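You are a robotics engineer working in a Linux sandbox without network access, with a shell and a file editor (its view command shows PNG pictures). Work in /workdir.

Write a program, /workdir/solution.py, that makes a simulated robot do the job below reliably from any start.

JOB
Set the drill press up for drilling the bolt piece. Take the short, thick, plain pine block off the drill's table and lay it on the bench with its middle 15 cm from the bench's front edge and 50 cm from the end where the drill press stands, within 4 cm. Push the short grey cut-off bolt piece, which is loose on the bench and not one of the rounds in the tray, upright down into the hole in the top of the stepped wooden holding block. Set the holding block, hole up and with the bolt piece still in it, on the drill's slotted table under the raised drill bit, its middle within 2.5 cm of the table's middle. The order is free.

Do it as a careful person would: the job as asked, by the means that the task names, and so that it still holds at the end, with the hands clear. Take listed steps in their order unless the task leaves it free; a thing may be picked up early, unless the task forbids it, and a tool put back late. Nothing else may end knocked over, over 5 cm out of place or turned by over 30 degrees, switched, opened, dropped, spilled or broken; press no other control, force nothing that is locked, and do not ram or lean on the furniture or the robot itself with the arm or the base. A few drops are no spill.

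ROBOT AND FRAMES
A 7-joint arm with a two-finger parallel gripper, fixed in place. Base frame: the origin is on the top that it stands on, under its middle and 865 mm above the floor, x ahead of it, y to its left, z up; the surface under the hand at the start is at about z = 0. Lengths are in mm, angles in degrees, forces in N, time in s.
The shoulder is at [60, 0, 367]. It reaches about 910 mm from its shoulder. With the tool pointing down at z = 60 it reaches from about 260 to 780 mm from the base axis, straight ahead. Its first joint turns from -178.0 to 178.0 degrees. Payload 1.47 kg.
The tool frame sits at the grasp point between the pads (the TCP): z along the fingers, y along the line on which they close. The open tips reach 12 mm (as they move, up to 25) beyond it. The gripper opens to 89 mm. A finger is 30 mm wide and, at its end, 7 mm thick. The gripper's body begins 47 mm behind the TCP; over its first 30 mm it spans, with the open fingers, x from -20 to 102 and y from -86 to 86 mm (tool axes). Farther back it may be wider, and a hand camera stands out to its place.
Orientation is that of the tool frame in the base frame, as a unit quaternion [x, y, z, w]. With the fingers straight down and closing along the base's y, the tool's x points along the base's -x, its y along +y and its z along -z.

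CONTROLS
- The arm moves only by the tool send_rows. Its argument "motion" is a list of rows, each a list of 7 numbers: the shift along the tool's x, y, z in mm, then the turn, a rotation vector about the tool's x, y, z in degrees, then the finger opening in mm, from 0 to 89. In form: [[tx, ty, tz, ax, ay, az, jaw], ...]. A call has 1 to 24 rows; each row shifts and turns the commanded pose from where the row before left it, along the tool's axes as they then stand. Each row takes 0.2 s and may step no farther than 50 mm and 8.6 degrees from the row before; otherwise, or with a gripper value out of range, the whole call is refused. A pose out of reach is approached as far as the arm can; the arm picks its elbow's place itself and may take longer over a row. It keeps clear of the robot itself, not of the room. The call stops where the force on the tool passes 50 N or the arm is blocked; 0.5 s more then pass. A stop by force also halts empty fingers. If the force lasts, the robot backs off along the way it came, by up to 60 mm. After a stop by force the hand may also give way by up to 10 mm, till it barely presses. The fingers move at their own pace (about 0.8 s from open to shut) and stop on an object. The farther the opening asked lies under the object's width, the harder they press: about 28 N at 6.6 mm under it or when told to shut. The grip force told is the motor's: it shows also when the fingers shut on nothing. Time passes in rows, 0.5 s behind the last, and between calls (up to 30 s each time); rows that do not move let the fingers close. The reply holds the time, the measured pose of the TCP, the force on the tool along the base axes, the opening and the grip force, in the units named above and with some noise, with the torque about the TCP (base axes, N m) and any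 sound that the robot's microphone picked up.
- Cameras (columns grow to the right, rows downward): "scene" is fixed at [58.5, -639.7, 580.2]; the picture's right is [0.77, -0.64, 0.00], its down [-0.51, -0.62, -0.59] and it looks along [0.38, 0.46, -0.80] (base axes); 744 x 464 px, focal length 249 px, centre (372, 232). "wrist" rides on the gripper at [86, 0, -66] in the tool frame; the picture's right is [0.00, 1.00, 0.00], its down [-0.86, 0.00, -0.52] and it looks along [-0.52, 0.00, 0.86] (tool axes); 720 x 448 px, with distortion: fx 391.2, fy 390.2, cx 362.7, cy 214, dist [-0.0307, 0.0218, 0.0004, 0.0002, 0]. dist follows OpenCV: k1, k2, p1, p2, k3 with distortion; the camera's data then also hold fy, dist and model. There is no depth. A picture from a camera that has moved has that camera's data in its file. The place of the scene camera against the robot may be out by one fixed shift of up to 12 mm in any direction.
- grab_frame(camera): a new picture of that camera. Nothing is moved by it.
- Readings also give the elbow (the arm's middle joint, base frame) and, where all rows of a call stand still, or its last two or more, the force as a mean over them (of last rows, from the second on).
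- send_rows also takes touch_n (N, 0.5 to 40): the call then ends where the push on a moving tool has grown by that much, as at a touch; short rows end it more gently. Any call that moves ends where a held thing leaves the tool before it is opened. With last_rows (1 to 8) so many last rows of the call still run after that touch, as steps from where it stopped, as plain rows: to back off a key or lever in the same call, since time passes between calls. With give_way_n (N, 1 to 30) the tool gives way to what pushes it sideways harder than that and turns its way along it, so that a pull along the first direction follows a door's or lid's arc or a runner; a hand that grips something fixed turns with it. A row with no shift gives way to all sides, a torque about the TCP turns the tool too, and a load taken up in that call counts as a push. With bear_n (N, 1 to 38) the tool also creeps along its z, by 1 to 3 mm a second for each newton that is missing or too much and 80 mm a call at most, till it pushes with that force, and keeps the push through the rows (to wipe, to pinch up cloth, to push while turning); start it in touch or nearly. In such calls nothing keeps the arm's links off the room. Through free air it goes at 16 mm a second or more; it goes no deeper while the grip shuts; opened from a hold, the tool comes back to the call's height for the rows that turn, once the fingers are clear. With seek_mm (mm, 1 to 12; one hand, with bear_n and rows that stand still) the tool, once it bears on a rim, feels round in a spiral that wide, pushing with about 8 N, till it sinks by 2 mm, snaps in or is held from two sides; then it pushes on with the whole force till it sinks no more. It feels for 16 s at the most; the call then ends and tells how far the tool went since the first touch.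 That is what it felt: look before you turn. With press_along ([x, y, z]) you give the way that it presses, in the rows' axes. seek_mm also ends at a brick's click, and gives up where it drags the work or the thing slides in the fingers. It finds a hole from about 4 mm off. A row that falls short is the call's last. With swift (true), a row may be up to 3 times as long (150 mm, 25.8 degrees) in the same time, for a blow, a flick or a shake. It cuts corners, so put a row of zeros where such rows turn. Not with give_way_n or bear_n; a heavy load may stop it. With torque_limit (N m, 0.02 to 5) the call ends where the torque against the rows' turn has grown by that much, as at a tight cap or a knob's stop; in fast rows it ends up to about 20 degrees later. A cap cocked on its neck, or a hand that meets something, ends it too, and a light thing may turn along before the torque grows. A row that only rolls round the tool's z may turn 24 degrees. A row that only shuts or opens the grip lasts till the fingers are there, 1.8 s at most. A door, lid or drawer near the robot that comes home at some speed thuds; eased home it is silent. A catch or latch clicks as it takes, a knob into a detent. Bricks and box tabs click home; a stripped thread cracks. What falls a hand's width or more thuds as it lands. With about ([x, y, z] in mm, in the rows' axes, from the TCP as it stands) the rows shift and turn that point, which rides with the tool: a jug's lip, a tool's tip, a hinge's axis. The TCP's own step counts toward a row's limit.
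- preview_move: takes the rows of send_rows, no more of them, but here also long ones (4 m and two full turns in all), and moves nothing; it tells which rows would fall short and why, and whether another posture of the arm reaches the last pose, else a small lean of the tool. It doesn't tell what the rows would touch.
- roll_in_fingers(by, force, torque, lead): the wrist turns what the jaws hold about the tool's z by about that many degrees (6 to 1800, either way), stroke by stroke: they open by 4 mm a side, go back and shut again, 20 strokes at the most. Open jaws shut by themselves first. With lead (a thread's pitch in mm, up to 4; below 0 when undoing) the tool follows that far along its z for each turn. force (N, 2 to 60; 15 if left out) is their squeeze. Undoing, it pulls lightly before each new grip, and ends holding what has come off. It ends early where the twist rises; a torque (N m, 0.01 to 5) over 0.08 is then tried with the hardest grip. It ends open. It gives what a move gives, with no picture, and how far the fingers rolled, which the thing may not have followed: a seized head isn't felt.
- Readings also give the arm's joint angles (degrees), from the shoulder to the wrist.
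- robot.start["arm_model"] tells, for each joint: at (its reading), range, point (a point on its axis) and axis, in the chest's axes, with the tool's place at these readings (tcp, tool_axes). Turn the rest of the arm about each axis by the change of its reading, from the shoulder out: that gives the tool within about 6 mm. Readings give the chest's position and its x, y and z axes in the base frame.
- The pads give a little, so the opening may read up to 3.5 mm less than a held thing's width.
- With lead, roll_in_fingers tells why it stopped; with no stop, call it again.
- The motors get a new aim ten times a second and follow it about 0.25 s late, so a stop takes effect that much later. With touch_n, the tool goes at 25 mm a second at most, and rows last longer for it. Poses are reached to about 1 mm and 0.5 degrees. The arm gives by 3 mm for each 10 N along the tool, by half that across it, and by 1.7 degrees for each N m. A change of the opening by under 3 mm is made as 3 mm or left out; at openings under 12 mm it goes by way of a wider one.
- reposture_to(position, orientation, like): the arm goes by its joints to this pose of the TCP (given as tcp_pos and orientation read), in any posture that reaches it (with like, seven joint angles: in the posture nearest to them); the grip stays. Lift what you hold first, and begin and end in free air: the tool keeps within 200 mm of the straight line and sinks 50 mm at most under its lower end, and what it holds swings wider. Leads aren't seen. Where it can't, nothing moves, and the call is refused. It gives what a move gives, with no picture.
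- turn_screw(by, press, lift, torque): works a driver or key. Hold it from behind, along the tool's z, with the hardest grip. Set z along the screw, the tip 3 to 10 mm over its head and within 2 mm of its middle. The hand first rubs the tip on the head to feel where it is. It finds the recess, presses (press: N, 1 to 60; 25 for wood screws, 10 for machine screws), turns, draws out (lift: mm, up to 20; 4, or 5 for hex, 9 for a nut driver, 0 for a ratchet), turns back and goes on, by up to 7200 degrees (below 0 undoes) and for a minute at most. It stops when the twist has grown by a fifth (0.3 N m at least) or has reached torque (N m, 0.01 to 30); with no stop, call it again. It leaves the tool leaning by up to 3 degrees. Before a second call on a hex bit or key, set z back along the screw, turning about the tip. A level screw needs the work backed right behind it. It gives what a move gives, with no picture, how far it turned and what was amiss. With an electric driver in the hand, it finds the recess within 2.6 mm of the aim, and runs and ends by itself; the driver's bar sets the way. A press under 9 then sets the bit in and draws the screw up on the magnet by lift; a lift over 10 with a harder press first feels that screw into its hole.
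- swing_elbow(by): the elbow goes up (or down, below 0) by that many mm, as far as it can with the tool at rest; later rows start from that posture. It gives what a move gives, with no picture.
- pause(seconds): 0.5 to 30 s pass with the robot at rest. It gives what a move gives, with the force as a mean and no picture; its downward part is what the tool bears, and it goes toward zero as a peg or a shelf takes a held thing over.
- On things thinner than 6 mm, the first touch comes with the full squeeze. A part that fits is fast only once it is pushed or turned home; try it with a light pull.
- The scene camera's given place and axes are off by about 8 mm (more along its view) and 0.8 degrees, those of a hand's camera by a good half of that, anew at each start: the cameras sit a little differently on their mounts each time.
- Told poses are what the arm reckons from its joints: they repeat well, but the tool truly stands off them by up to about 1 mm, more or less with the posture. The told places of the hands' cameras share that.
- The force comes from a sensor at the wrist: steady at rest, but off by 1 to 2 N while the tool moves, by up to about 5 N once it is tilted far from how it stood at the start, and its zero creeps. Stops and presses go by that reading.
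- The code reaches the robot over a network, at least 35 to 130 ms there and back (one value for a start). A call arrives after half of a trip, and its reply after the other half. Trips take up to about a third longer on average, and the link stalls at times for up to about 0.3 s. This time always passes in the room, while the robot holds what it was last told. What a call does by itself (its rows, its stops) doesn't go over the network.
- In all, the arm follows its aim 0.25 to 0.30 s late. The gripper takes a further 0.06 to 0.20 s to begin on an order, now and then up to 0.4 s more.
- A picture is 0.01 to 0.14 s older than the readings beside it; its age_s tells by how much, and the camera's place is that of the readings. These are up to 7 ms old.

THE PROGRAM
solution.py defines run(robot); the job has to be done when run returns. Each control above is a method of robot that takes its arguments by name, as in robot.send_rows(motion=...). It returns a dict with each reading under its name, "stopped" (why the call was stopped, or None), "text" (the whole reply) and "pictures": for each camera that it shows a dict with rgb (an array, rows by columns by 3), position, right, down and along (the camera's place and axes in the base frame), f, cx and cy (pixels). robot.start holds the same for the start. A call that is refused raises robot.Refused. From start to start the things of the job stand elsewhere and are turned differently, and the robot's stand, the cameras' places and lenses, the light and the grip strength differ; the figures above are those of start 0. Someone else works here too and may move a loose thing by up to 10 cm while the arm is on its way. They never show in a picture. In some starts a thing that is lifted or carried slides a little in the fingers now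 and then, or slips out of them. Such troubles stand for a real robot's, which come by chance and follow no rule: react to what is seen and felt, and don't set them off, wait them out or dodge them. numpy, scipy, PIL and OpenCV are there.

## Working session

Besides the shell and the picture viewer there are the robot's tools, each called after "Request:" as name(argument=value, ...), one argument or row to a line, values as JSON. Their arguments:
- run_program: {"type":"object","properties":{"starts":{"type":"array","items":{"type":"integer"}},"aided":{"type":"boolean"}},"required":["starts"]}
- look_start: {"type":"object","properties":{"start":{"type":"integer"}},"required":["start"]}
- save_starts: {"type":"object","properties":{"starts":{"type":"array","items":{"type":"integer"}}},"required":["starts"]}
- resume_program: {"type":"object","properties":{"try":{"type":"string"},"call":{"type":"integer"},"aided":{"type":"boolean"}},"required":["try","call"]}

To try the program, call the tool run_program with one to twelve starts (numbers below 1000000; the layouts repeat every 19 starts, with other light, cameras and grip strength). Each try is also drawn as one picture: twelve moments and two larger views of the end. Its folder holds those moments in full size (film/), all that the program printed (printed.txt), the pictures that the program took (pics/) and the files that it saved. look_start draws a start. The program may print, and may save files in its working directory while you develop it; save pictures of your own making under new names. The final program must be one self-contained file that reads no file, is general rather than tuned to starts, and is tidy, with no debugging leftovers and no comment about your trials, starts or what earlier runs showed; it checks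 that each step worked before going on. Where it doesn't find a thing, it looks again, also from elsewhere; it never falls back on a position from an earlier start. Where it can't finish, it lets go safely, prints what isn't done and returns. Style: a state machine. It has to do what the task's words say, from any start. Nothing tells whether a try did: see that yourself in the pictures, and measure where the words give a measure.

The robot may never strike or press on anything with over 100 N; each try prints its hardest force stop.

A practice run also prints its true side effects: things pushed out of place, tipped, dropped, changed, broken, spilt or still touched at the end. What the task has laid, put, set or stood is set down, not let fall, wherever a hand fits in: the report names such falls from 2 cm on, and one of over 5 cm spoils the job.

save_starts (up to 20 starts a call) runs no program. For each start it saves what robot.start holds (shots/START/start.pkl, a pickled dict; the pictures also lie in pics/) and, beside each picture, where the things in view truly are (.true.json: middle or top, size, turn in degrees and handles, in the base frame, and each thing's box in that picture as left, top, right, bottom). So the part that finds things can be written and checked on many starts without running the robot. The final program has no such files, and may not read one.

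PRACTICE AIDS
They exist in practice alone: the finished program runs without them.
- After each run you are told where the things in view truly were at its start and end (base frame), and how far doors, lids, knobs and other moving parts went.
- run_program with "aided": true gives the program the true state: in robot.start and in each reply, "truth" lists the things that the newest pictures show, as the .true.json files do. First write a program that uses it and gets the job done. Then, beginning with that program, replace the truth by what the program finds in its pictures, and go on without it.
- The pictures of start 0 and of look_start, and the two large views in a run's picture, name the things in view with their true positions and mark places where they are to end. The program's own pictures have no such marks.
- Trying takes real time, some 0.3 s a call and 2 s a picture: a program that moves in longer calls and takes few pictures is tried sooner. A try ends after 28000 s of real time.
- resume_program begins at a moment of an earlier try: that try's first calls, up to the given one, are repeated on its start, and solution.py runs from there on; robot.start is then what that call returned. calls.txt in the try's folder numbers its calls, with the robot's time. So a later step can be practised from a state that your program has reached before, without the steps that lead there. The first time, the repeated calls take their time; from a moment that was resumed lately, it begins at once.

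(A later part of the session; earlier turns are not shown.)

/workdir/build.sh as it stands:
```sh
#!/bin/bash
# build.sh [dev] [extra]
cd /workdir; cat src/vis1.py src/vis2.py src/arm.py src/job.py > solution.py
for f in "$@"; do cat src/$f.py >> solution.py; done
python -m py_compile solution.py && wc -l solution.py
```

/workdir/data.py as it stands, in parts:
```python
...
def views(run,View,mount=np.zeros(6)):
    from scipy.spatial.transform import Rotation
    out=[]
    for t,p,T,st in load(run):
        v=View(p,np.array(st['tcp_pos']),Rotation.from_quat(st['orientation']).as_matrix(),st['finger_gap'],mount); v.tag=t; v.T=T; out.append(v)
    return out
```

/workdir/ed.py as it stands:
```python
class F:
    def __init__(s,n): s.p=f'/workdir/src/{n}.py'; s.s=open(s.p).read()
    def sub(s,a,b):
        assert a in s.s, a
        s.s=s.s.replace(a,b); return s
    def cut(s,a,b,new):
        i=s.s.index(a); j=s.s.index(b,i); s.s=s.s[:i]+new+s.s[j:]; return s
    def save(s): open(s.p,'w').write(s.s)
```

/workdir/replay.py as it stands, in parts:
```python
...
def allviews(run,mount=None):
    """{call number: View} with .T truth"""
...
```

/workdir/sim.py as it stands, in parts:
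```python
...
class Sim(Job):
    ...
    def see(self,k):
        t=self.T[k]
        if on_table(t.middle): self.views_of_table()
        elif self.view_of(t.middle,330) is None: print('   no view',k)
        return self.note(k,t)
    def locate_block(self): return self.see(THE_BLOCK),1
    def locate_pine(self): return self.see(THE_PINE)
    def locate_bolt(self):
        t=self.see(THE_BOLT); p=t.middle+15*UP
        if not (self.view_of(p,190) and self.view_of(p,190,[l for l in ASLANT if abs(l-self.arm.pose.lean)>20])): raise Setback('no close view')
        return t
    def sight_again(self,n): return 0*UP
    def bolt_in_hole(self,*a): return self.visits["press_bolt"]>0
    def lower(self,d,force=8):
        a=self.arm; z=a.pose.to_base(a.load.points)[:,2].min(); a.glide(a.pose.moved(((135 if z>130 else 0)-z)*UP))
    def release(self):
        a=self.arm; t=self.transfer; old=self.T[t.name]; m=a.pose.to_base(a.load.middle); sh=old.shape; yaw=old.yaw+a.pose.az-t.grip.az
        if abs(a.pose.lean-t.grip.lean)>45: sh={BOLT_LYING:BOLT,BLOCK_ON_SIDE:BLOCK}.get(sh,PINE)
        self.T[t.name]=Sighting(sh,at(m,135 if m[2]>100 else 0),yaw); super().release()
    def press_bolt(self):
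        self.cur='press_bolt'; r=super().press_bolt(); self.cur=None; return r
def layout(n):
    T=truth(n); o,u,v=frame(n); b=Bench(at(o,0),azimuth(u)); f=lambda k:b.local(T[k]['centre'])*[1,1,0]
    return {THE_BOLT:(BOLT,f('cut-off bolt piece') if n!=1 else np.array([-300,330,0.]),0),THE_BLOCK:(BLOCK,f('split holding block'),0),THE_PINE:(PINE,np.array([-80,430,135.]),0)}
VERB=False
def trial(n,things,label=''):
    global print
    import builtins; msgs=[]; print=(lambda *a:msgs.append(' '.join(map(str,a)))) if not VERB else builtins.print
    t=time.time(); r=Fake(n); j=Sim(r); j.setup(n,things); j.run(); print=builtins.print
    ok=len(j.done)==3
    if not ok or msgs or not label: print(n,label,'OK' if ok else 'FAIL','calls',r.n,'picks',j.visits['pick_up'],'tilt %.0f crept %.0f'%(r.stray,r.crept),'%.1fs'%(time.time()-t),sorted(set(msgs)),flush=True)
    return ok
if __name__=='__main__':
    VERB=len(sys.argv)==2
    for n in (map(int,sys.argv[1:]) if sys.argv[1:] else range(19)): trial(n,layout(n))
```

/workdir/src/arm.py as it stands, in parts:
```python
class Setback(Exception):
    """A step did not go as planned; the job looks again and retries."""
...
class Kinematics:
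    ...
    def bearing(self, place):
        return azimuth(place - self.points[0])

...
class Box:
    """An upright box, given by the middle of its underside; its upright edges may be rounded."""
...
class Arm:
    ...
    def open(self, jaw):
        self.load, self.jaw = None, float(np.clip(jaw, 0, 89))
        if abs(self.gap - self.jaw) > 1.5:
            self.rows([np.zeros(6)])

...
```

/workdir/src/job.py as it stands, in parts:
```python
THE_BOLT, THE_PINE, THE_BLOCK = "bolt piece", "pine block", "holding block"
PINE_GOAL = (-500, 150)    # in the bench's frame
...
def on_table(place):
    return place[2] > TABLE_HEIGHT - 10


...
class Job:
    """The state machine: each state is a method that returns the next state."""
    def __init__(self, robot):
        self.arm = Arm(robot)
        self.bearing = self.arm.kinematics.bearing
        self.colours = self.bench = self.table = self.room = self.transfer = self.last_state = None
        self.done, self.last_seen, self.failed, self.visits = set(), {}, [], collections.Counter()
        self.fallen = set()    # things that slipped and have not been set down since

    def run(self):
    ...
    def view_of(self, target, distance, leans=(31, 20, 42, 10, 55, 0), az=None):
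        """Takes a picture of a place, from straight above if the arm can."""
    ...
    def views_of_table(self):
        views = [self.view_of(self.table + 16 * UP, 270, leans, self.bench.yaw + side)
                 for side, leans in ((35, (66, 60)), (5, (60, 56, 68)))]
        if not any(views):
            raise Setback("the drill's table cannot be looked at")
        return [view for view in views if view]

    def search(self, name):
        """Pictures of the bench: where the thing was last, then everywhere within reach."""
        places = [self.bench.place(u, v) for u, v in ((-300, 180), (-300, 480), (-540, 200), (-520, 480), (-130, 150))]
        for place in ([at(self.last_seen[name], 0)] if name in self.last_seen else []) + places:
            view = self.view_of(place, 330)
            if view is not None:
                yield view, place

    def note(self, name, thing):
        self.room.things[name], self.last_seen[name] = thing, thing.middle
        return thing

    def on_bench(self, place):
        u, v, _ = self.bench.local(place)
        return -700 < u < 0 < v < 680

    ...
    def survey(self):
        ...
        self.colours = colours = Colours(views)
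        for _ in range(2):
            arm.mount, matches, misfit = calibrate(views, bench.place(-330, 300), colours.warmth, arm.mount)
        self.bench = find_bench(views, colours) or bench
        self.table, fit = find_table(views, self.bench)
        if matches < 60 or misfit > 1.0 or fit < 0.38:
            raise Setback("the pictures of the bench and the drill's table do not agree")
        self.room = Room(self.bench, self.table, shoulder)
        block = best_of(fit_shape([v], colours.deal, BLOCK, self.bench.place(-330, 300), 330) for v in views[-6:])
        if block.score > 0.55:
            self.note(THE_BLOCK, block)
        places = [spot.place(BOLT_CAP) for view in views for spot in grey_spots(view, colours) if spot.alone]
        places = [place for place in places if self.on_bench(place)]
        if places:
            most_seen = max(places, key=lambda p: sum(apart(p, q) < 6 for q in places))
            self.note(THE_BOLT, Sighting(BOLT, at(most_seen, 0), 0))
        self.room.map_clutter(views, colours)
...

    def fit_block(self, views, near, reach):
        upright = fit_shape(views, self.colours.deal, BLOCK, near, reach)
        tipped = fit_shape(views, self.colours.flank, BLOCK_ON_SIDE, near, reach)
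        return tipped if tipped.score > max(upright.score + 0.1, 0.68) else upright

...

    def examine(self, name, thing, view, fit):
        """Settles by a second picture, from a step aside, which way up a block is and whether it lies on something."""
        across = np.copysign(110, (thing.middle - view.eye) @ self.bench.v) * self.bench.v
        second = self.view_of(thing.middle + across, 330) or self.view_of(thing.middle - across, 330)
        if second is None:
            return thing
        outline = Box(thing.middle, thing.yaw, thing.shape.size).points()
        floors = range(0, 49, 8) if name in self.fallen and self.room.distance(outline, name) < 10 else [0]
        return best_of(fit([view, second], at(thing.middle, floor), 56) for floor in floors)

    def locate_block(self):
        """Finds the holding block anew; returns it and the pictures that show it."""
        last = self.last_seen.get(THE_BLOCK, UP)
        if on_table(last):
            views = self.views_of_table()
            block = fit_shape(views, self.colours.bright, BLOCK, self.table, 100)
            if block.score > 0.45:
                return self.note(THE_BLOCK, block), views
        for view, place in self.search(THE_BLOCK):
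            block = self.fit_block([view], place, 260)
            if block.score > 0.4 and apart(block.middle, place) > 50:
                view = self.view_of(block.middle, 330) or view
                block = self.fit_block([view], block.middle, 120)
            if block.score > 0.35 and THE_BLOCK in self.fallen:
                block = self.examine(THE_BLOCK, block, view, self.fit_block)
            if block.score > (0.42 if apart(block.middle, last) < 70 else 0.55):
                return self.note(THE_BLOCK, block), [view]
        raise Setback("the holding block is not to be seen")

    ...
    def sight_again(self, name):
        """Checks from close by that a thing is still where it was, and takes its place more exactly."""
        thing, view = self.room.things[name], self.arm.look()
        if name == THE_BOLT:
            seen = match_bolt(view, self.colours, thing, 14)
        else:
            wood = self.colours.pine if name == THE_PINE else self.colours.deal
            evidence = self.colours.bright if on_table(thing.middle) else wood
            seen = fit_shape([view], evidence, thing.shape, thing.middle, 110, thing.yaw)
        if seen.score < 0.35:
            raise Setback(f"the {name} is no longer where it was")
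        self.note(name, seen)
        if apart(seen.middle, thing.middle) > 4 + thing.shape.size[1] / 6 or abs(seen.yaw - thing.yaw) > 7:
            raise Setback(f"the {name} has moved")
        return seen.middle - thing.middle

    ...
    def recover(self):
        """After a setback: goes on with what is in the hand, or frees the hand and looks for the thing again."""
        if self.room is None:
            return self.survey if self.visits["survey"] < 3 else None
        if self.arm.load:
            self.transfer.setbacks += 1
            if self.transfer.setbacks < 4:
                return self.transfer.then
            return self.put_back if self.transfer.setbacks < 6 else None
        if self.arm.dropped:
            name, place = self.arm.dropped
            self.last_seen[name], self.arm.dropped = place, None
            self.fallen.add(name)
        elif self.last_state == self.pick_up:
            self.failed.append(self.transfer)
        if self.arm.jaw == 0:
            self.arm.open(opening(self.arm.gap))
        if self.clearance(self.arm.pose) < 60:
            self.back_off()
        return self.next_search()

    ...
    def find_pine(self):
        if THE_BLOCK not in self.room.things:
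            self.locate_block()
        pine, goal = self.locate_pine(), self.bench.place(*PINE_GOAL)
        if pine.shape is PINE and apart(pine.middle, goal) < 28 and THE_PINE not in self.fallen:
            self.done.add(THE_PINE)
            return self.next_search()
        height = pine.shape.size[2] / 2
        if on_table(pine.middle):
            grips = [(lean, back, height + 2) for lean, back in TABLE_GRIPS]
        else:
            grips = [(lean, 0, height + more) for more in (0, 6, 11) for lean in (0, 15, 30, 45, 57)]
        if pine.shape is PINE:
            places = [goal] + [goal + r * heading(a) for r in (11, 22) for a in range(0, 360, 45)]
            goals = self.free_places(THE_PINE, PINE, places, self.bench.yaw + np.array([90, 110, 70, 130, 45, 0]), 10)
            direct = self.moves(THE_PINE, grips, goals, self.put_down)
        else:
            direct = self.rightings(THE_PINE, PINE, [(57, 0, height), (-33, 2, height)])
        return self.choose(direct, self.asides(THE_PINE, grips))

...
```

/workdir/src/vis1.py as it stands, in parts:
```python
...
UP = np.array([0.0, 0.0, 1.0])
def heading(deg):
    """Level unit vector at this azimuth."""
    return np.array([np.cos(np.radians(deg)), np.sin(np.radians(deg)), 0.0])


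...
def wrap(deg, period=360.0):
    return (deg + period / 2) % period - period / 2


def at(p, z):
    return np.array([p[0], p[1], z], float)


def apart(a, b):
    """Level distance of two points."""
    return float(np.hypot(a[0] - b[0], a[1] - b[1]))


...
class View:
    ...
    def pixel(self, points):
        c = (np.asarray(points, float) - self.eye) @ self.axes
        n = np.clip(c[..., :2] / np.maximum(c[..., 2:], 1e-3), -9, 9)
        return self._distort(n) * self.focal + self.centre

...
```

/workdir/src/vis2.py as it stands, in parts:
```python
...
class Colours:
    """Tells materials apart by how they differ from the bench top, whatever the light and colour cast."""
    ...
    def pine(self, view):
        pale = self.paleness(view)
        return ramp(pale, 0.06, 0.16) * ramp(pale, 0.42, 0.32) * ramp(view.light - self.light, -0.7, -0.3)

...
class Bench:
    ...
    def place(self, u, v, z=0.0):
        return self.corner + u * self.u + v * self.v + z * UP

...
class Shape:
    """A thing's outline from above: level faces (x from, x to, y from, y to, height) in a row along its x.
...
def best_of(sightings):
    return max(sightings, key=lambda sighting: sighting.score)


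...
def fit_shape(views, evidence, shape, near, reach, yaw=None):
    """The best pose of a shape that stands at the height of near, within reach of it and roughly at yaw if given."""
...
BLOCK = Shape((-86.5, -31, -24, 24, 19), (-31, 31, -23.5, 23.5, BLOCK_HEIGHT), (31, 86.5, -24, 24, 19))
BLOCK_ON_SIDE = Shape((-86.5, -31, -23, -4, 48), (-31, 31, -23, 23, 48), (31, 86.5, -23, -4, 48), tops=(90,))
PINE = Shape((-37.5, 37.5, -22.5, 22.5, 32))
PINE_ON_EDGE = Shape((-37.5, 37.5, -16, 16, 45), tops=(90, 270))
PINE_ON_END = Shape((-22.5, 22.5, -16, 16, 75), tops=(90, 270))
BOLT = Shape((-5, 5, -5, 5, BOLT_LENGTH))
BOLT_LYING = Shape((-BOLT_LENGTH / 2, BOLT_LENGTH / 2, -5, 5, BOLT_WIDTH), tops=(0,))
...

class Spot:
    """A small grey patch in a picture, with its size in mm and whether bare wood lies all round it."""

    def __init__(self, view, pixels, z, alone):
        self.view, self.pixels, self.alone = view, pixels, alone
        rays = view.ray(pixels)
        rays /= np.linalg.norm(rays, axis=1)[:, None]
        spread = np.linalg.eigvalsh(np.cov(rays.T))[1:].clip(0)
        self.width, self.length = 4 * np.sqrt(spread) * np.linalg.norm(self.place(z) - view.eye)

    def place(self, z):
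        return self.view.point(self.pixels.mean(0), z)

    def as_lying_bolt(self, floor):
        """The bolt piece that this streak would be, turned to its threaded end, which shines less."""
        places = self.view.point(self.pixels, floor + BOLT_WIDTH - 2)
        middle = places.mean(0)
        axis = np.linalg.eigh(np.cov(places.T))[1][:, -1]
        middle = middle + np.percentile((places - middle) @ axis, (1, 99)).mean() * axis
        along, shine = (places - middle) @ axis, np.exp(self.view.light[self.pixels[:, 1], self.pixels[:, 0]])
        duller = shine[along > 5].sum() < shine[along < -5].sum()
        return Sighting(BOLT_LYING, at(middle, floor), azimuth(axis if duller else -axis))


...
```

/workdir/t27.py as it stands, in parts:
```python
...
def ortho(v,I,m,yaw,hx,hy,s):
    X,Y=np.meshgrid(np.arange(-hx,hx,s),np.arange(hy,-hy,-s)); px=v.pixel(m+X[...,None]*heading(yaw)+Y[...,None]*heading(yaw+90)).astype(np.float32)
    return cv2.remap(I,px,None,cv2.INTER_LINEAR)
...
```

View /workdir/v/a.png

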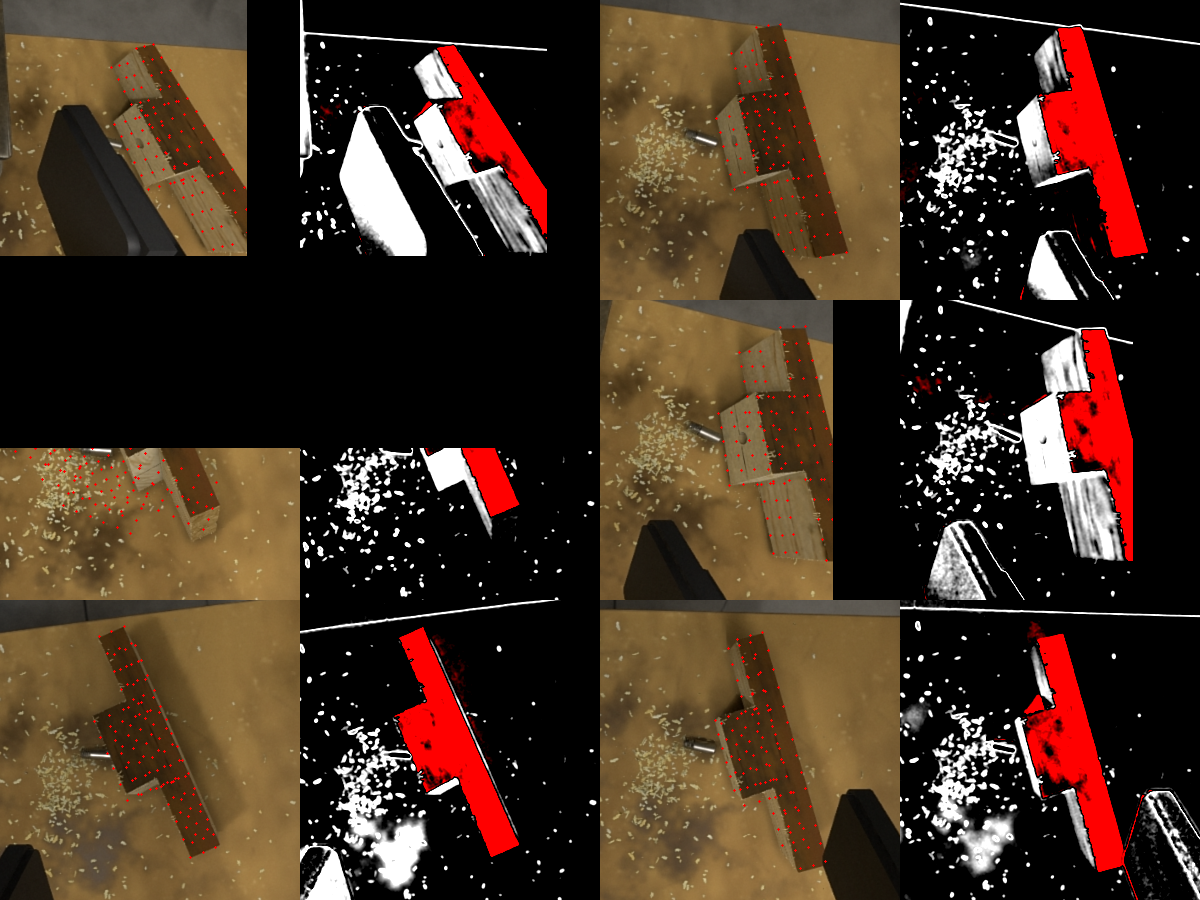

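```bash
cd /workdir && cat > e4.py <<'EOF'
from ed import F
F('job').cut('    def fit_block(self, views, near, reach):','    def examine(','''    def fit(self, views, shape, near, reach, yaw=None):
        """Fits the outline of either block to the colours that tell it from what it stands on."""
        wood = {BLOCK: self.colours.deal, BLOCK_ON_SIDE: self.colours.flank}.get(shape, self.colours.pine)
        thing = fit_shape(views, self.colours.bright if on_table(near) else wood, shape, near, reach, yaw)
        thing.score *= self.on_bench(thing.middle)
        return thing

    def fit_block(self, views, near, reach):
        upright, tipped = (self.fit(views, shape, near, reach) for shape in (BLOCK, BLOCK_ON_SIDE))
        return tipped if tipped.score > max(upright.score + 0.12, 0.62) else upright

    def fit_pine(self, views, near, reach):
        return best_of(self.fit(views, shape, near, reach) for shape in (PINE, PINE_ON_EDGE, PINE_ON_END))

''').sub('fit_shape(views, self.colours.bright, BLOCK, self.table, 100)','self.fit(views, BLOCK, self.table, 100)'
).sub('''            wood = self.colours.pine if name == THE_PINE else self.colours.deal
            evidence = self.colours.bright if on_table(thing.middle) else wood
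            seen = fit_shape([view], evidence, thing.shape, thing.middle, 110, thing.yaw)
''','''            seen = self.fit([view], thing.shape, thing.middle, 110, thing.yaw)
''').sub('fit_shape([v], colours.deal, BLOCK, self.bench.place(-330, 300), 330) for v in views[-6:]','self.fit([view], BLOCK, self.bench.place(-330, 300), 330) for view in views[-6:]').save()
EOF
python e4.py && ./build.sh dev; cat > t30.py <<'EOF'
from replay import *
import glob,os
for run in ['017_start50','017_start52','017_start56','017_start53']+[os.path.basename(r) for r in glob.glob('runs/014_*') if os.path.isdir(r)][:4]:
    V=allviews(run); C=Colours(list(V.values())[:9]); out=[]
    for n,v in list(V.items())[9:]:
        b=v.T.get('split holding block')
        if not b or b['centre'][2]>26 or v.gap<80: continue
        t=at(b['centre'],0); px=v.pixel(t).astype(int)
        if not(50<px[0]<670 and 50<px[1]<400) or np.linalg.norm(v.eye-t)<250: continue
        F=[fit_shape([v],e,s,t,100) for e,s in((C.deal,BLOCK),(C.flank,BLOCK_ON_SIDE))]
        out.append('%.2f/%.2f'%(F[0].score,F[1].score))
    print(run,*out[:12])
EOF
timeout 500 python t30.py; grep -n -i -B3 -A3 "met some" runs/017_start57/trace.txt | cut -c1-200 | head -30
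```

```text
1523 solution.py
017_start50 0.89/0.46 0.89/0.72 0.86/0.71 0.89/0.47 0.89/0.65 0.89/0.58 0.90/0.48 0.89/0.69 0.88/0.58 0.89/0.47 0.91/0.58 0.89/0.46
017_start52 0.90/0.49 0.67/0.48 0.89/0.48 0.67/0.47 0.90/0.48 0.74/0.64 0.21/0.57 0.90/0.48 0.81/0.59 0.53/0.47 0.56/0.57 0.90/0.48
017_start56 0.86/0.52 0.88/0.65 0.70/0.60 0.85/0.47 0.88/0.60 0.68/0.59 0.84/0.48 0.87/0.67 0.36/0.46 0.84/0.48 0.87/0.61 0.71/0.57
017_start53 0.88/0.51 0.88/0.52 0.87/0.54 0.87/0.53 0.87/0.51
014_start14 0.89/0.48 0.71/0.45 0.89/0.47 0.88/0.47
014_start17 0.82/0.55 0.89/0.53 0.84/0.51 0.83/0.53 0.84/0.50
014_start45 0.83/0.44 0.87/0.69 0.78/0.45 0.28/0.44 0.77/0.46 0.82/0.49
014_start13 0.90/0.53 0.89/0.73 0.70/0.61 0.89/0.49 0.91/0.53
551-573 repo 0  t748 [-198.6  619.6  217.6] az-17 l42 F [-0.3 -0.4  1.9] g 88.8 0.0 [-12  42  -4  96  -4   1   8] 
552-574 repo 0  t749 [-192.9  716.   216.6] az-11 l42 F [-0.8  0.1  1.2] g 88.8 0.1 [-7 53 -3 76  0 10  3] 
553-575 repo 0  t750 [-169.1  718.   215.2] az-11 l42 F [-2.   0.9  1.6] g 88.8 0.1 [-8 58 -2 67  0 13  2] the force on the tool passed its limit at 50 N (the readings are from 
554:!! find_block: the arm met something on its way
555-== recover
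556-576 send 7 {'touch_n': 12} t753 [-218.5  684.6  236.2] az-11 l42 F [-0.4 -0.1  1.3] g 88.8 0.2 [-8 43 -2 90  0  5  2] 
557-== find_block
```

```bash
cd /workdir && cat > e5.py <<'EOF'
from ed import F
F('job').sub('max(upright.score + 0.12, 0.62)','max(upright.score + 0.12, 0.65)').save()
F('arm').sub('''        self.fixed.append(Box(at(shoulder, 0), 0, (170, 170, 450)))
''','''        self.fixed.append(Box(at(shoulder, 0), 0, (170, 170, 450)))                    # the robot's own base
        self.fixed.append(Box(bench.place(-500, 850), bench.yaw, (2000, 300, 1000)))   # the back of the bench
''').save()
EOF
python e5.py && ./build.sh dev; timeout 200 python sim.py | cut -c1-120; timeout 170 python fuzz.py lying 1 14 | tail -4 | cut -c1-200;  timeout 170 python fuzz.py side 1 14 | tail -4| cut -c1-200; cat src/fault2.py; cat t27.py
```

```text
1524 solution.py
0  OK calls 103 picks 3 tilt 2 crept 63 1.1s []
1  OK calls 102 picks 3 tilt 2 crept 63 1.1s []
2  OK calls 104 picks 3 tilt 2 crept 63 1.1s []
3  OK calls 102 picks 3 tilt 1 crept 63 1.1s []
4  OK calls 113 picks 3 tilt 3 crept 63 1.2s []
5  OK calls 100 picks 3 tilt 2 crept 63 1.2s []
6  OK calls 107 picks 3 tilt 2 crept 63 1.3s []
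7  OK calls 100 picks 3 tilt 2 crept 63 1.1s []
8  OK calls 102 picks 3 tilt 2 crept 63 1.2s []
9  OK calls 102 picks 3 tilt 2 crept 63 1.1s []
10  OK calls 101 picks 3 tilt 1 crept 63 1.2s []
11  OK calls 126 picks 3 tilt 2 crept 63 1.4s []
12  OK calls 116 picks 3 tilt 2 crept 63 1.6s []
13  OK calls 103 picks 3 tilt 2 crept 63 1.5s []
14  OK calls 105 picks 3 tilt 1 crept 63 1.2s []
15  OK calls 101 picks 3 tilt 1 crept 63 1.1s []
16  OK calls 98 picks 3 tilt 1 crept 63 1.2s []
17  OK calls 101 picks 3 tilt 2 crept 63 1.2s []
18  OK calls 109 picks 3 tilt 2 crept 63 1.4s []
lying 14 of 14
15 side [173.  46.  48.] [-142.  202.    0.] y-3 FAIL calls 68 picks 2 tilt 2 crept 50 11.0s ['find_bolt: there is no room for a grip']
16 side [173.  46.  48.] [-140.  183.    0.] y-25 FAIL calls 71 picks 2 tilt 4 crept 50 11.9s ['find_bolt: there is no room for a grip']
side 12 of 14


# ---------------- dev only: drop each thing once, at a random point of its carry
_left = {}
def _faulty(name):
    m = getattr(Arm, name)
    def g(a, pose, *args):
        if not _left:
            r = np.random.default_rng(int(a.robot.start['pictures']['wrist']['rgb'].sum()))
            _left.update({THE_BOLT: r.uniform(20, 220), THE_PINE: r.choice([r.uniform(70, 150), r.uniform(150, 560)]), THE_BLOCK: r.uniform(170, 400)})
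        if a.load and _left[a.load.name] > 0:
            d = np.linalg.norm(pose.tcp - a.tcp); n = a.load.name; _left[n] -= d
            if _left[n] <= 0:
                _feel(a, a.between(a.pose, pose, 1 + _left[n] / d), 20.0); a.jaw = min(89, a.gap + 25); a.rows([np.zeros(6)])
        return m(a, pose, *args)
    setattr(Arm, name, g)
_feel = Arm.feel
_faulty('swing'); _faulty('feel')
from replay import *
def ortho(v,I,m,yaw,hx,hy,s):
    X,Y=np.meshgrid(np.arange(-hx,hx,s),np.arange(hy,-hy,-s)); px=v.pixel(m+X[...,None]*heading(yaw)+Y[...,None]*heading(yaw+90)).astype(np.float32)
    return cv2.remap(I,px,None,cv2.INTER_LINEAR)
if __name__=='__main__':
  V=allviews('017_start57'); C=Colours(list(V.values())[:9]); rows=[]
  for n in (366,342):
    v=V[n]; b=v.T['split holding block']; lg=np.log(blur(v.picture['rgb'],.8)+4); o=lambda I:ortho(v,I,at(b['centre'],49),b['yaw'],120,60,.75)
    g=lambda I,a,b:cv2.applyColorMap(np.uint8(255*ramp(o(np.float32(I)),a,b)),cv2.COLORMAP_JET)
    rows.append(np.hstack([o(v.picture['rgb'])[...,::-1],g(C.paleness(v),-.4,.4),g(v.light-C.light,-1.4,.4),g(lg[...,0]-lg[...,1],.1,.7)]))
    for nm,I in(('pale',C.paleness(v)),('light',v.light-C.light),('rg',lg[...,0]-lg[...,1])): O=o(np.float32(I)); print(n,nm,'wing %.2f mid %.2f bench %.2f'%(np.median(O[92:104,60:260]),np.median(O[55:80,125:195]),np.median(O[140:,:])))
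  P=[]
  for run in('017_start51','017_start55'):
    V=allviews(run)
    for want in(0,180):
        c=[(np.linalg.norm(v.pixel(p['centre'])-(360,224))+3*apart(v.eye,p['centre']),n) for n,v in V.items() for p in[v.T.get('pine packer')] if p and abs(p.get('tilt',0)-want)<3 and v.gap>60]
        v=V[min(c)[1]]; p=v.T['pine packer']; P.append(ortho(v,v.picture['rgb'],p['centre']+16*UP,p['yaw'],48,30,.3)[:200,:320,::-1])
  cv2.imwrite('v/a.png',np.vstack(rows+[np.hstack(P)]))
```

```bash
cd /workdir && cat > t31.py <<'EOF'
from t27 import *
rows=[]
for run in('017_start51','017_start55','017_start52','017_start56'):
    V=allviews(run); P=[]
    for want in('table','bench0','bench1'):
        c=[((np.linalg.norm(v.eye-p['centre']) if want!='bench0' else 3*apart(v.eye,p['centre'])),n) for n,v in V.items() for p in[v.T.get('pine packer')] if p and (p['centre'][2]>100)==(want=='table') and v.gap>55 and np.linalg.norm(v.pixel(p['centre'])-(360,224))<190]
        if not c: P.append(np.zeros((200,320,3),np.uint8)); continue
        v=V[min(c)[1]]; p=v.T['pine packer']; print(run,want,min(c),p.get('tilt'),p['yaw'],p['centre'])
        I=ortho(v,v.picture['rgb'],p['centre']+16*UP,p['yaw'],48,30,.3)[:200,:320,::-1].astype(float); m=I[60:140,80:240].mean((0,1))
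        P.append(np.uint8(np.clip(150+(I/m-1)*350,0,255)))
    rows.append(np.hstack(P))
cv2.imwrite('v/a.png',np.vstack(rows))
EOF
timeout 300 python t31.py
```

```text
017_start51 table (np.float64(130.9253121515094), 115) 0 -45.0 [764.0, -367.0, 151.0]
017_start51 bench0 (257.34681652236446, 159) 180 -121.0 [565.0, -364.0, 16.0]
017_start51 bench1 (np.float64(126.47179550740196), 159) 180 -121.0 [565.0, -364.0, 16.0]
017_start55 table (np.float64(122.95805229016214), 207) 0 -45.0 [693.0, -368.0, 151.0]
017_start55 bench0 (206.55194226188814, 258) 165 23.0 [358.0, -274.0, 25.0]
017_start55 bench1 (np.float64(126.0854398771469), 270) 165 23.0 [358.0, -274.0, 25.0]
017_start52 table (np.float64(126.64862513211969), 261) 0 -36.0 [867.0, -380.0, 151.0]
017_start52 bench0 (6.141567477160201, 297) 0 67.0 [844.0, -155.0, 16.0]
017_start52 bench1 (np.float64(118.1121124052324), 352) 0 67.0 [843.0, -154.0, 16.0]
017_start56 table (np.float64(128.48287958092988), 212) 0 -30.0 [620.0, -289.0, 151.0]
017_start56 bench0 (523.1354346775353, 239) 0 -135.0 [163.0, -232.0, 16.0]
017_start56 bench1 (np.float64(318.19641295132124), 239) 0 -135.0 [163.0, -232.0, 16.0]
```

View /workdir/v/a.png

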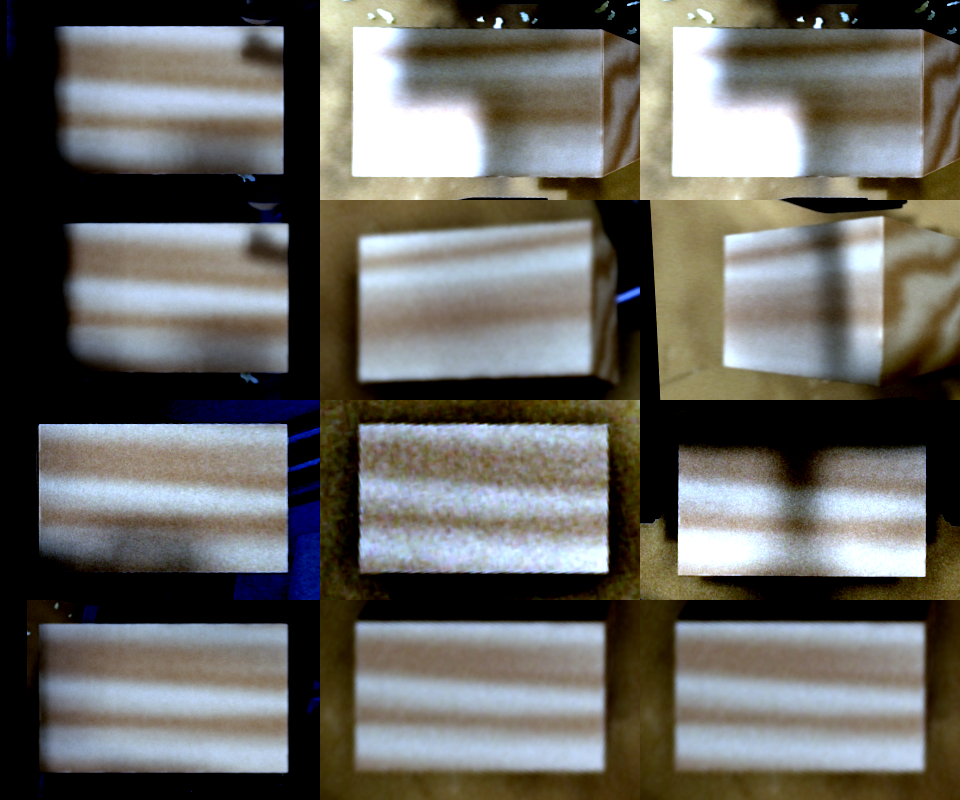

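```bash
cd /workdir && cat > e6.py <<'EOF'
from ed import F
F('vis2').sub('''PINE_ON_EDGE = Shape((-37.5, 37.5, -16, 16, 45), tops=(90, 270))
PINE_ON_END = Shape((-22.5, 22.5, -16, 16, 75), tops=(90, 270))
''','''PINE_UPSIDE_DOWN = Shape(*PINE.faces, tops=(90, 270))
PINE_ON_EDGE = Shape((-37.5, 37.5, -16, 16, 45), tops=(90,))
PINE_ON_END = Shape((-22.5, 22.5, -16, 16, 75), tops=(90,))
''').sub('''class Spot:''','''def grain(view, pine):
    """The stripes across a broad face of the pine block: its top, or else the one on its y side."""
    x, y, (_, width, height) = heading(pine.yaw), heading(pine.yaw + 90), pine.shape.size
    along, across = {PINE: (x, y), PINE_ON_EDGE: (x, UP), PINE_ON_END: (UP, x)}[pine.shape]
    middle = pine.middle + (height * UP if pine.shape is PINE else (width * y + height * UP) / 2)
    points = middle + np.dstack(np.mgrid[-28:29, -20:21]) @ np.array([along, across])
    return cv2.remap(view.warmth, view.pixel(points).astype(np.float32), None, cv2.INTER_LINEAR).mean(0)


def likeness(stripes, known):
    """The correlation of two readings of the grain, whichever way round they were taken."""
    return max(cv2.matchTemplate(known, stripes[3:-3][::way], cv2.TM_CCOEFF_NORMED).max() for way in (1, -1))


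class Spot:''').save()
EOF
python e6.py; cat > t32.py <<'EOF'
from replay import *
import glob,os
for run in [os.path.basename(r) for r in sorted(glob.glob('runs/017_*')+glob.glob('runs/014_*')+glob.glob('runs/013_*')) if os.path.isdir(r)]:
    V=allviews(run); C=Colours(list(V.values())[:9]); out=[]; ref=None
    for n,v in list(V.items())[9:]:
        b=v.T.get('pine packer')
        if not b or v.gap<60 or b['centre'][2]<0: continue
        tb=b['centre'][2]>100; t=at(b['centre'],135*tb); px=v.pixel(t).astype(int)
        if not(200<px[0]<520 and 80<px[1]<370) or np.linalg.norm(v.eye-t)>380: continue
        if 20<b.get('tilt',0)<160: out.append('e%d'%n); continue
        f=fit_shape([v],C.bright if tb else C.pine,PINE,t,40); g=grain(v,f)
        if ref is None: ref=g; continue
        out.append('%s%.2f'%('T' if tb else 'b' if b.get('tilt',0)<90 else 'U',likeness(g,ref)))
    print(run,*out[:16])
EOF
timeout 550 python t32.py
```

```text
013_start0 T1.00 T0.99 T0.98 b0.99 b0.99
013_start1 T0.99 T0.99 T0.98 b1.00 b1.00
013_start10 T0.99 T0.99 T0.98 b1.00 b1.00
013_start9 T0.99 T1.00 T0.99 b0.99 b0.99
014_start12 T1.00 T0.99 T0.98 b1.00 b1.00
014_start13 T1.00 T0.99 T0.97 b1.00 b1.00
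014_start14 T0.99 T1.00 T0.99 b1.00 b1.00
014_start17 T0.99 T1.00 T1.00 T1.00 T0.99 T0.95 b1.00 b1.00
014_start30 T0.99 T1.00 T0.98 b0.99 b0.99
014_start37 T0.99 T0.99 T1.00 T0.98 T0.99 T0.96 b1.00 b1.00 b0.99 b0.99 b0.99 b1.00 b1.00 b1.00 b1.00 b0.99
014_start41 T0.99 T0.99 T0.99 b1.00 b0.99
014_start45 T1.00 T0.99 T0.99 b1.00 b0.99
017_start50 T0.99 T0.99 T0.98 b1.00 b0.99 b0.99 b0.99 b0.99 b0.99 b1.00 b0.99 b1.00 b1.00 b0.99 b0.99 b0.99
017_start51 T0.99 T0.99 T0.98 U0.25 U0.20 U0.43 U0.53 U0.27 U0.24 U0.28 U0.23
017_start52 T1.00 T1.00 T0.99 T1.00 T0.99 T0.97 b1.00 b0.71 b1.00 b0.86 b1.00 b0.85 b0.76 b1.00 b0.75 b1.00
017_start53 T0.99 T1.00 T0.99
017_start54 T0.99 T0.99 T0.98 U0.26 U0.21 U0.21 U0.20 U0.21 U0.19 U0.24 U0.20 U0.22 U0.19 U0.25 U0.20 U0.22
017_start55 T0.99 T0.99 T0.97 U0.33 U0.32 U0.29 U0.45 U0.38 U0.29 U0.63
017_start56 T0.99 T1.00 T0.99 T1.00 T0.99 T1.00 T1.00 b1.00 b1.00 b1.00 b1.00
017_start57 T0.99 T1.00 T0.98 e200 e203 e220 e223 e247 e250 e256 e260 b0.99 b0.99 b0.99 b0.99 b0.99
```

```bash
cd /workdir && cat > e7.py <<'EOF'
from ed import F
F('job').cut('    def locate_pine(self):','    def sight_again(','''    def locate_pine(self):
        """Finds the pine block anew; returns it and a picture that shows it."""
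        if on_table(self.last_seen.get(THE_PINE, self.table)):
            views = self.views_of_table()
            pine = self.fit_pine(views, self.table, 90)
            if pine.score > 0.6:
                return self.note(THE_PINE, pine), views[0]
        for view, place in self.search(THE_PINE):
            pine = self.fit_pine([view], place, 260)
            if pine.score > 0.5:
                pine = self.examine(THE_PINE, pine, view, self.fit_pine)
            if pine.score > 0.6:
                return self.note(THE_PINE, pine), view
        raise Setback("the pine block is not to be seen")

    def tell_top(self, pine):
        """Tells by the grain where the face of the tumbled pine block is that was on top at first."""
        if pine.shape is PINE:
            view = self.view_of(pine.middle, 260)
            if view and likeness(grain(view, pine), self.top_grain) < 0.7:
                pine.shape = PINE_UPSIDE_DOWN
        else:
            az = min(pine.yaw + 90, pine.yaw - 90, key=lambda side: abs(wrap(side - self.bearing(pine.middle))))
            pine.yaw, view = az - 90, self.view_of(pine.middle + 20 * UP, 220, (-15, -5, 5), az)
            if view and likeness(grain(view, pine), self.top_grain) < 0.7:
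                pine.yaw += 180

''').sub('''        pine, goal = self.locate_pine(), self.bench.place(*PINE_GOAL)
''','''        (pine, view), goal = self.locate_pine(), self.bench.place(*PINE_GOAL)
        if self.top_grain is None:
            self.top_grain = grain(view, pine)
        elif not on_table(pine.middle) and (THE_PINE in self.slipped or pine.shape is not PINE):
            self.tell_top(pine)
''').sub('''        self.colours = self.bench = self.table = self.room = self.transfer = self.last_state = None
''','''        self.colours = self.bench = self.table = self.room = self.top_grain = self.transfer = self.last_state = None
''').sub('''        self.fallen = set()    # things that slipped and have not been set down since
''','''        self.slipped = set()
        self.fallen = set()    # those that slipped and have not been set down since
''').sub('''            self.fallen.add(name)
''','''            self.slipped.add(name)
            self.fallen.add(name)
''').save()
s=open('sim.py').read()
s=s.replace("def locate_pine(self): return self.see(THE_PINE)","def locate_pine(self): self.top_grain=1; return self.see(THE_PINE),1\n    def tell_top(self,p): pass").replace("BLOCK_ON_SIDE:BLOCK}","BLOCK_ON_SIDE:BLOCK,PINE_UPSIDE_DOWN:PINE_ON_EDGE}")
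open('sim.py','w').write(s)
EOF
python e7.py; cat src/dev.py src/preset.py fuzz.py; for n in 51 57; do grep -n "slipped" -B2 runs/017_start$n/trace.txt | cut -c1-130; done
```

```text
# ---------------- dev only
import pickle, traceback, builtins, time
np.set_printoptions(precision=1, suppress=True, linewidth=200)
_run = run
class _Spy:
    def __init__(s, r):
        s._r = r; s.start = r.start; s.Refused = r.Refused; s.log = []; s.out = open('trace.txt', 'w'); s.job = None; s.T = {}; s.n = 0
    def w(s, *a): builtins.print(*a, file=s.out, flush=True)
    def loc(s, p): return s.job.bench.local(p) if s.job and s.job.bench else np.array(p)
    def __getattr__(s, name):
        def f(**k):
            s.n += 1
            try: d = getattr(s._r, name)(**k)
            except s.Refused as e:
                s.log.append((name, k, str(e))); s.w(s.n, name, 'REFUSED', str(e)[:150], k.get('position'), np.array(k.get('like', [0]))); raise
            s.log.append((name, k, d))
            if name == 'grab_frame':
                o = ''
                for t in d.get('truth', []):
                    if t['name'] in ('pine packer', 'cut-off bolt piece', 'split holding block'):
                        o += ' %s %s y%.0f t%.0f' % (t['name'][:3], s.loc(t['centre']), t.get('yaw', 0), t.get('tilt', 0))
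                    s.T[t['name']] = t
                s.w(s.n, 'PIC', o)
            elif name != 'pause':
                R = Rotation.from_quat(d['orientation']).as_matrix()
                s.w(s.n, name[:4], len(k.get('motion', [])), {a: b for a, b in k.items() if a in ('touch_n', 'bear_n')} or '', 't%.0f' % d['t'], s.loc(d['tcp_pos']), 'az%.0f l%.0f' % (wrap(azimuth(R[:, 1]) + 90), np.degrees(np.arctan2(R[2, 0], -R[2, 2]))),
                    'F', np.array(d['force']), 'g', d['finger_gap'], d['grasp_force'], np.round(d['joint angles']).astype(int), (d['stopped'] or '')[:70])
            return d
        return f
def run(robot):
    global print
    spy = _Spy(robot)
    print = lambda *a: (builtins.print(*a), spy.w('!!', *a))
    def wrapm(name):
        m = getattr(Job, name)
        def g(self, *a, **k):
            spy.job = self
            if name == 'note': spy.w('   note', a[0], spy.loc(a[1].middle), 'y%.1f s%.2f' % (a[1].yaw, a[1].score), a[1].shape.size)
            else: spy.w('==', name)
            r = m(self, *a, **k)
            if name == 'survey': spy.w('   mount', self.arm.mount.round(2).tolist(), 'bench', self.bench.corner, self.bench.yaw, 'table', spy.loc(self.table))
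            return r
        g.__name__ = name; setattr(Job, name, g)
    for n in 'survey note pick_up put_down put_back recover find_bolt insert_bolt press_bolt find_pine find_block set_on_table let_go'.split(): wrapm(n)
    global find_hole
    fh = find_hole
    def find_hole(v, *a):
        r = fh(v, *a); t = spy.T.get('holding block bore')
        spy.w('   hole', r if r is None else (spy.loc(r), 'err(out,aside)', t and (r - t['top']) @ np.c_[heading(spy.job.arm.pose.az), heading(spy.job.arm.pose.az + 90)])); return r
    try: _run(spy)
    except Exception: spy.w(traceback.format_exc()); builtins.print(traceback.format_exc()[-600:])
    finally: pickle.dump((robot.start, spy.log), open('log.pkl', 'wb'))
_init = Job.__init__
def _pre(self, r):
    _init(self, r); self.done = {THE_BOLT, THE_PINE}; self.fallen = {THE_BLOCK}; self.visits['insert_bolt'] = 1
Job.__init__ = _pre
from sim import *
import sim
kind=sys.argv[1]; rng=np.random.default_rng(int(sys.argv[2])); ok=0; N=int(sys.argv[3])
def free(p,r): 
    i,j=int((p[1]+100)/2),int((p[0]+900)/2); return not CL[max(i-r//2,64):i+r//2+1,j-r//2:j+r//2+1].any()
for i in range(N):
    n=int(rng.integers(19)); T=layout(n); d=lambda:rng.uniform(30,100)*heading(rng.uniform(0,360))
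    while True:
        if kind=='lying': k,sh,p,y=THE_BOLT,BOLT_LYING,T[THE_BOLT][1]+rng.uniform()*(T[THE_BLOCK][1]-T[THE_BOLT][1])+.6*d(),rng.uniform(-180,180)
        if kind=='bolt': k,sh,p,y=THE_BOLT,BOLT,T[THE_BOLT][1]+d(),0
        if kind=='block': k,sh,p,y=THE_BLOCK,BLOCK,T[THE_BLOCK][1]+d(),rng.uniform(-30,30)
        if kind=='pine': k,sh,p,y=THE_PINE,PINE,T[THE_PINE][1]+d(),rng.uniform(-25,25)
        if kind=='fallen': k,sh,p,y=THE_PINE,[PINE,PINE_ON_EDGE,PINE_ON_END][rng.integers(3)],np.array([rng.uniform(-520,-190),rng.uniform(100,450),0]),rng.uniform(-90,90)
        if kind=='side': k,sh,p,y=THE_BLOCK,BLOCK_ON_SIDE,np.array([rng.uniform(-260,-110),rng.uniform(150,320),0]),rng.uniform(-30,30)+180*rng.integers(2)
        pts=Box(p,y,sh.size).points()
        if kind=='pine':
            if np.abs(pts[:,:2]-(-80,450)).max()<85: break
        elif all(free(q,6) for q in pts) and pts[:,1].min()>5 and all(Box(t[1],t[2],t[0].size).distance(pts).min()>4 for kk,t in T.items() if kk!=k): break
    T[k]=(sh,p,y); ok+=trial(n,T,f'{kind} {sh.size} {p} y{y:.0f}')
print(kind,ok,'of',N)
43-48 send 2  t61 [-211.4  214.3   64.6] az-43 l-0 F [-0.5  0.5  0.1] g 9.7 24.0 [-42  51  -1  87   2  42  -1] 
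44-49 send 1  t62 [-211.2  214.2   65. ] az-43 l-0 F [-0.1  0.3  0.3] g 34.6 0.1 [-42  51  -1  87   2  42  -1] 
45:!! pick_up: the bolt piece slipped out of the fingers
--
122-122 send 2  t160 [-187.4  397.1  194.2] az-56 l57 F [-0.6  0.5 -0.4] g 45.4 23.3 [ 27  60 -55 113  13 -13  49] 
123-123 send 1  t161 [-187.4  397.1  193.9] az-56 l57 F [ 0.   1.  -0.1] g 69.8 0.1 [ 27  60 -55 113  13 -13  49] 
124:!! put_down: the pine block slipped out of the fingers
--
200-196 send 3  t255 [-159.6  339.8  199.1] az-45 l57 F [-1.   0.7 -1.2] g 48.2 23.7 [ -7  45 -23 113  19 -29   9] 
201-197 send 1  t256 [-159.5  339.8  199.5] az-45 l57 F [-0.7  0.8  0.2] g 72.7 0.1 [ -7  45 -23 113  19 -28   9] 
202:!! set_on_table: the holding block slipped out of the fingers
45-49 send 3  t67 [-255.5  262.5   98.9] az-43 l7 F [0.5 0.  0.3] g 9.6 28.0 [-40  36  -2 109   3  27  -2] 
46-50 send 1  t68 [-255.3  262.4   98.9] az-43 l7 F [0.6 0.  0.7] g 33.9 0.0 [-40  36  -2 109   3  27  -2] 
47:!! insert_bolt: the bolt piece slipped out of the fingers
--
194-191 send 1  t265 [-280.4  226.6  124. ] az-10 l57 F [0.1 0.  1.1] g 44.7 27.5 [-120   70   61  135   -6  -18  -77] 
195-192 send 1  t266 [-280.1  226.3  124.2] az-10 l57 F [0.1 0.2 1.5] g 69.9 0.2 [-120   69   60  135   -7  -18  -77] 
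196:!! put_down: the pine block slipped out of the fingers
--
338-322 send 3  t430 [-159.1  342.3  198.5] az-45 l57 F [ 1.1  0.1 -0.3] g 48.3 27.8 [-20  42 -13 115  14 -32   4] 
339-323 send 1  t431 [-159.1  343.   198.6] az-45 l57 F [1.  0.6 1.2] g 73.5 0.1 [-20  42 -13 115  14 -32   4] 
340:!! set_on_table: the holding block slipped out of the fingers
```

```bash
cd /workdir && sed -e 's/THE_PINE: r.choice(.*)\]), THE_BLOCK/THE_PINE: r.uniform(130, 300), THE_BLOCK/' src/fault2.py > src/fault3.py && cat >> src/fault3.py <<'EOF'
_init = Job.__init__
def _pre(self, r):
    _init(self, r); self.done = {THE_BOLT, THE_BLOCK}
Job.__init__ = _pre
EOF
grep -n "_left.update" src/fault3.py; sed -i 's/\[PINE,PINE_ON_EDGE,PINE_ON_END\]\[rng.integers(3)\]/[PINE,PINE_ON_EDGE,PINE_ON_END,PINE_UPSIDE_DOWN][rng.integers(4)]/; s/rng.uniform(100,450),0\]),rng.uniform(-90,90)/rng.uniform(100,450),0]),rng.uniform(-180,180)/' fuzz.py; timeout 400 python fuzz.py fallen 2 24 | cut -c1-190; ./build.sh dev fault3
```

```text
10:            _left.update({THE_BOLT: r.uniform(20, 220), THE_PINE: r.uniform(130, 300), THE_BLOCK: r.uniform(170, 400)})
0 fallen [45. 32. 75.] [-201.  430.    0.] y-92 FAIL calls 71 picks 2 tilt 0 crept 63 14.6s ['find_pine: there is no room for a grip']
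fallen 23 of 24
1581 solution.py
```

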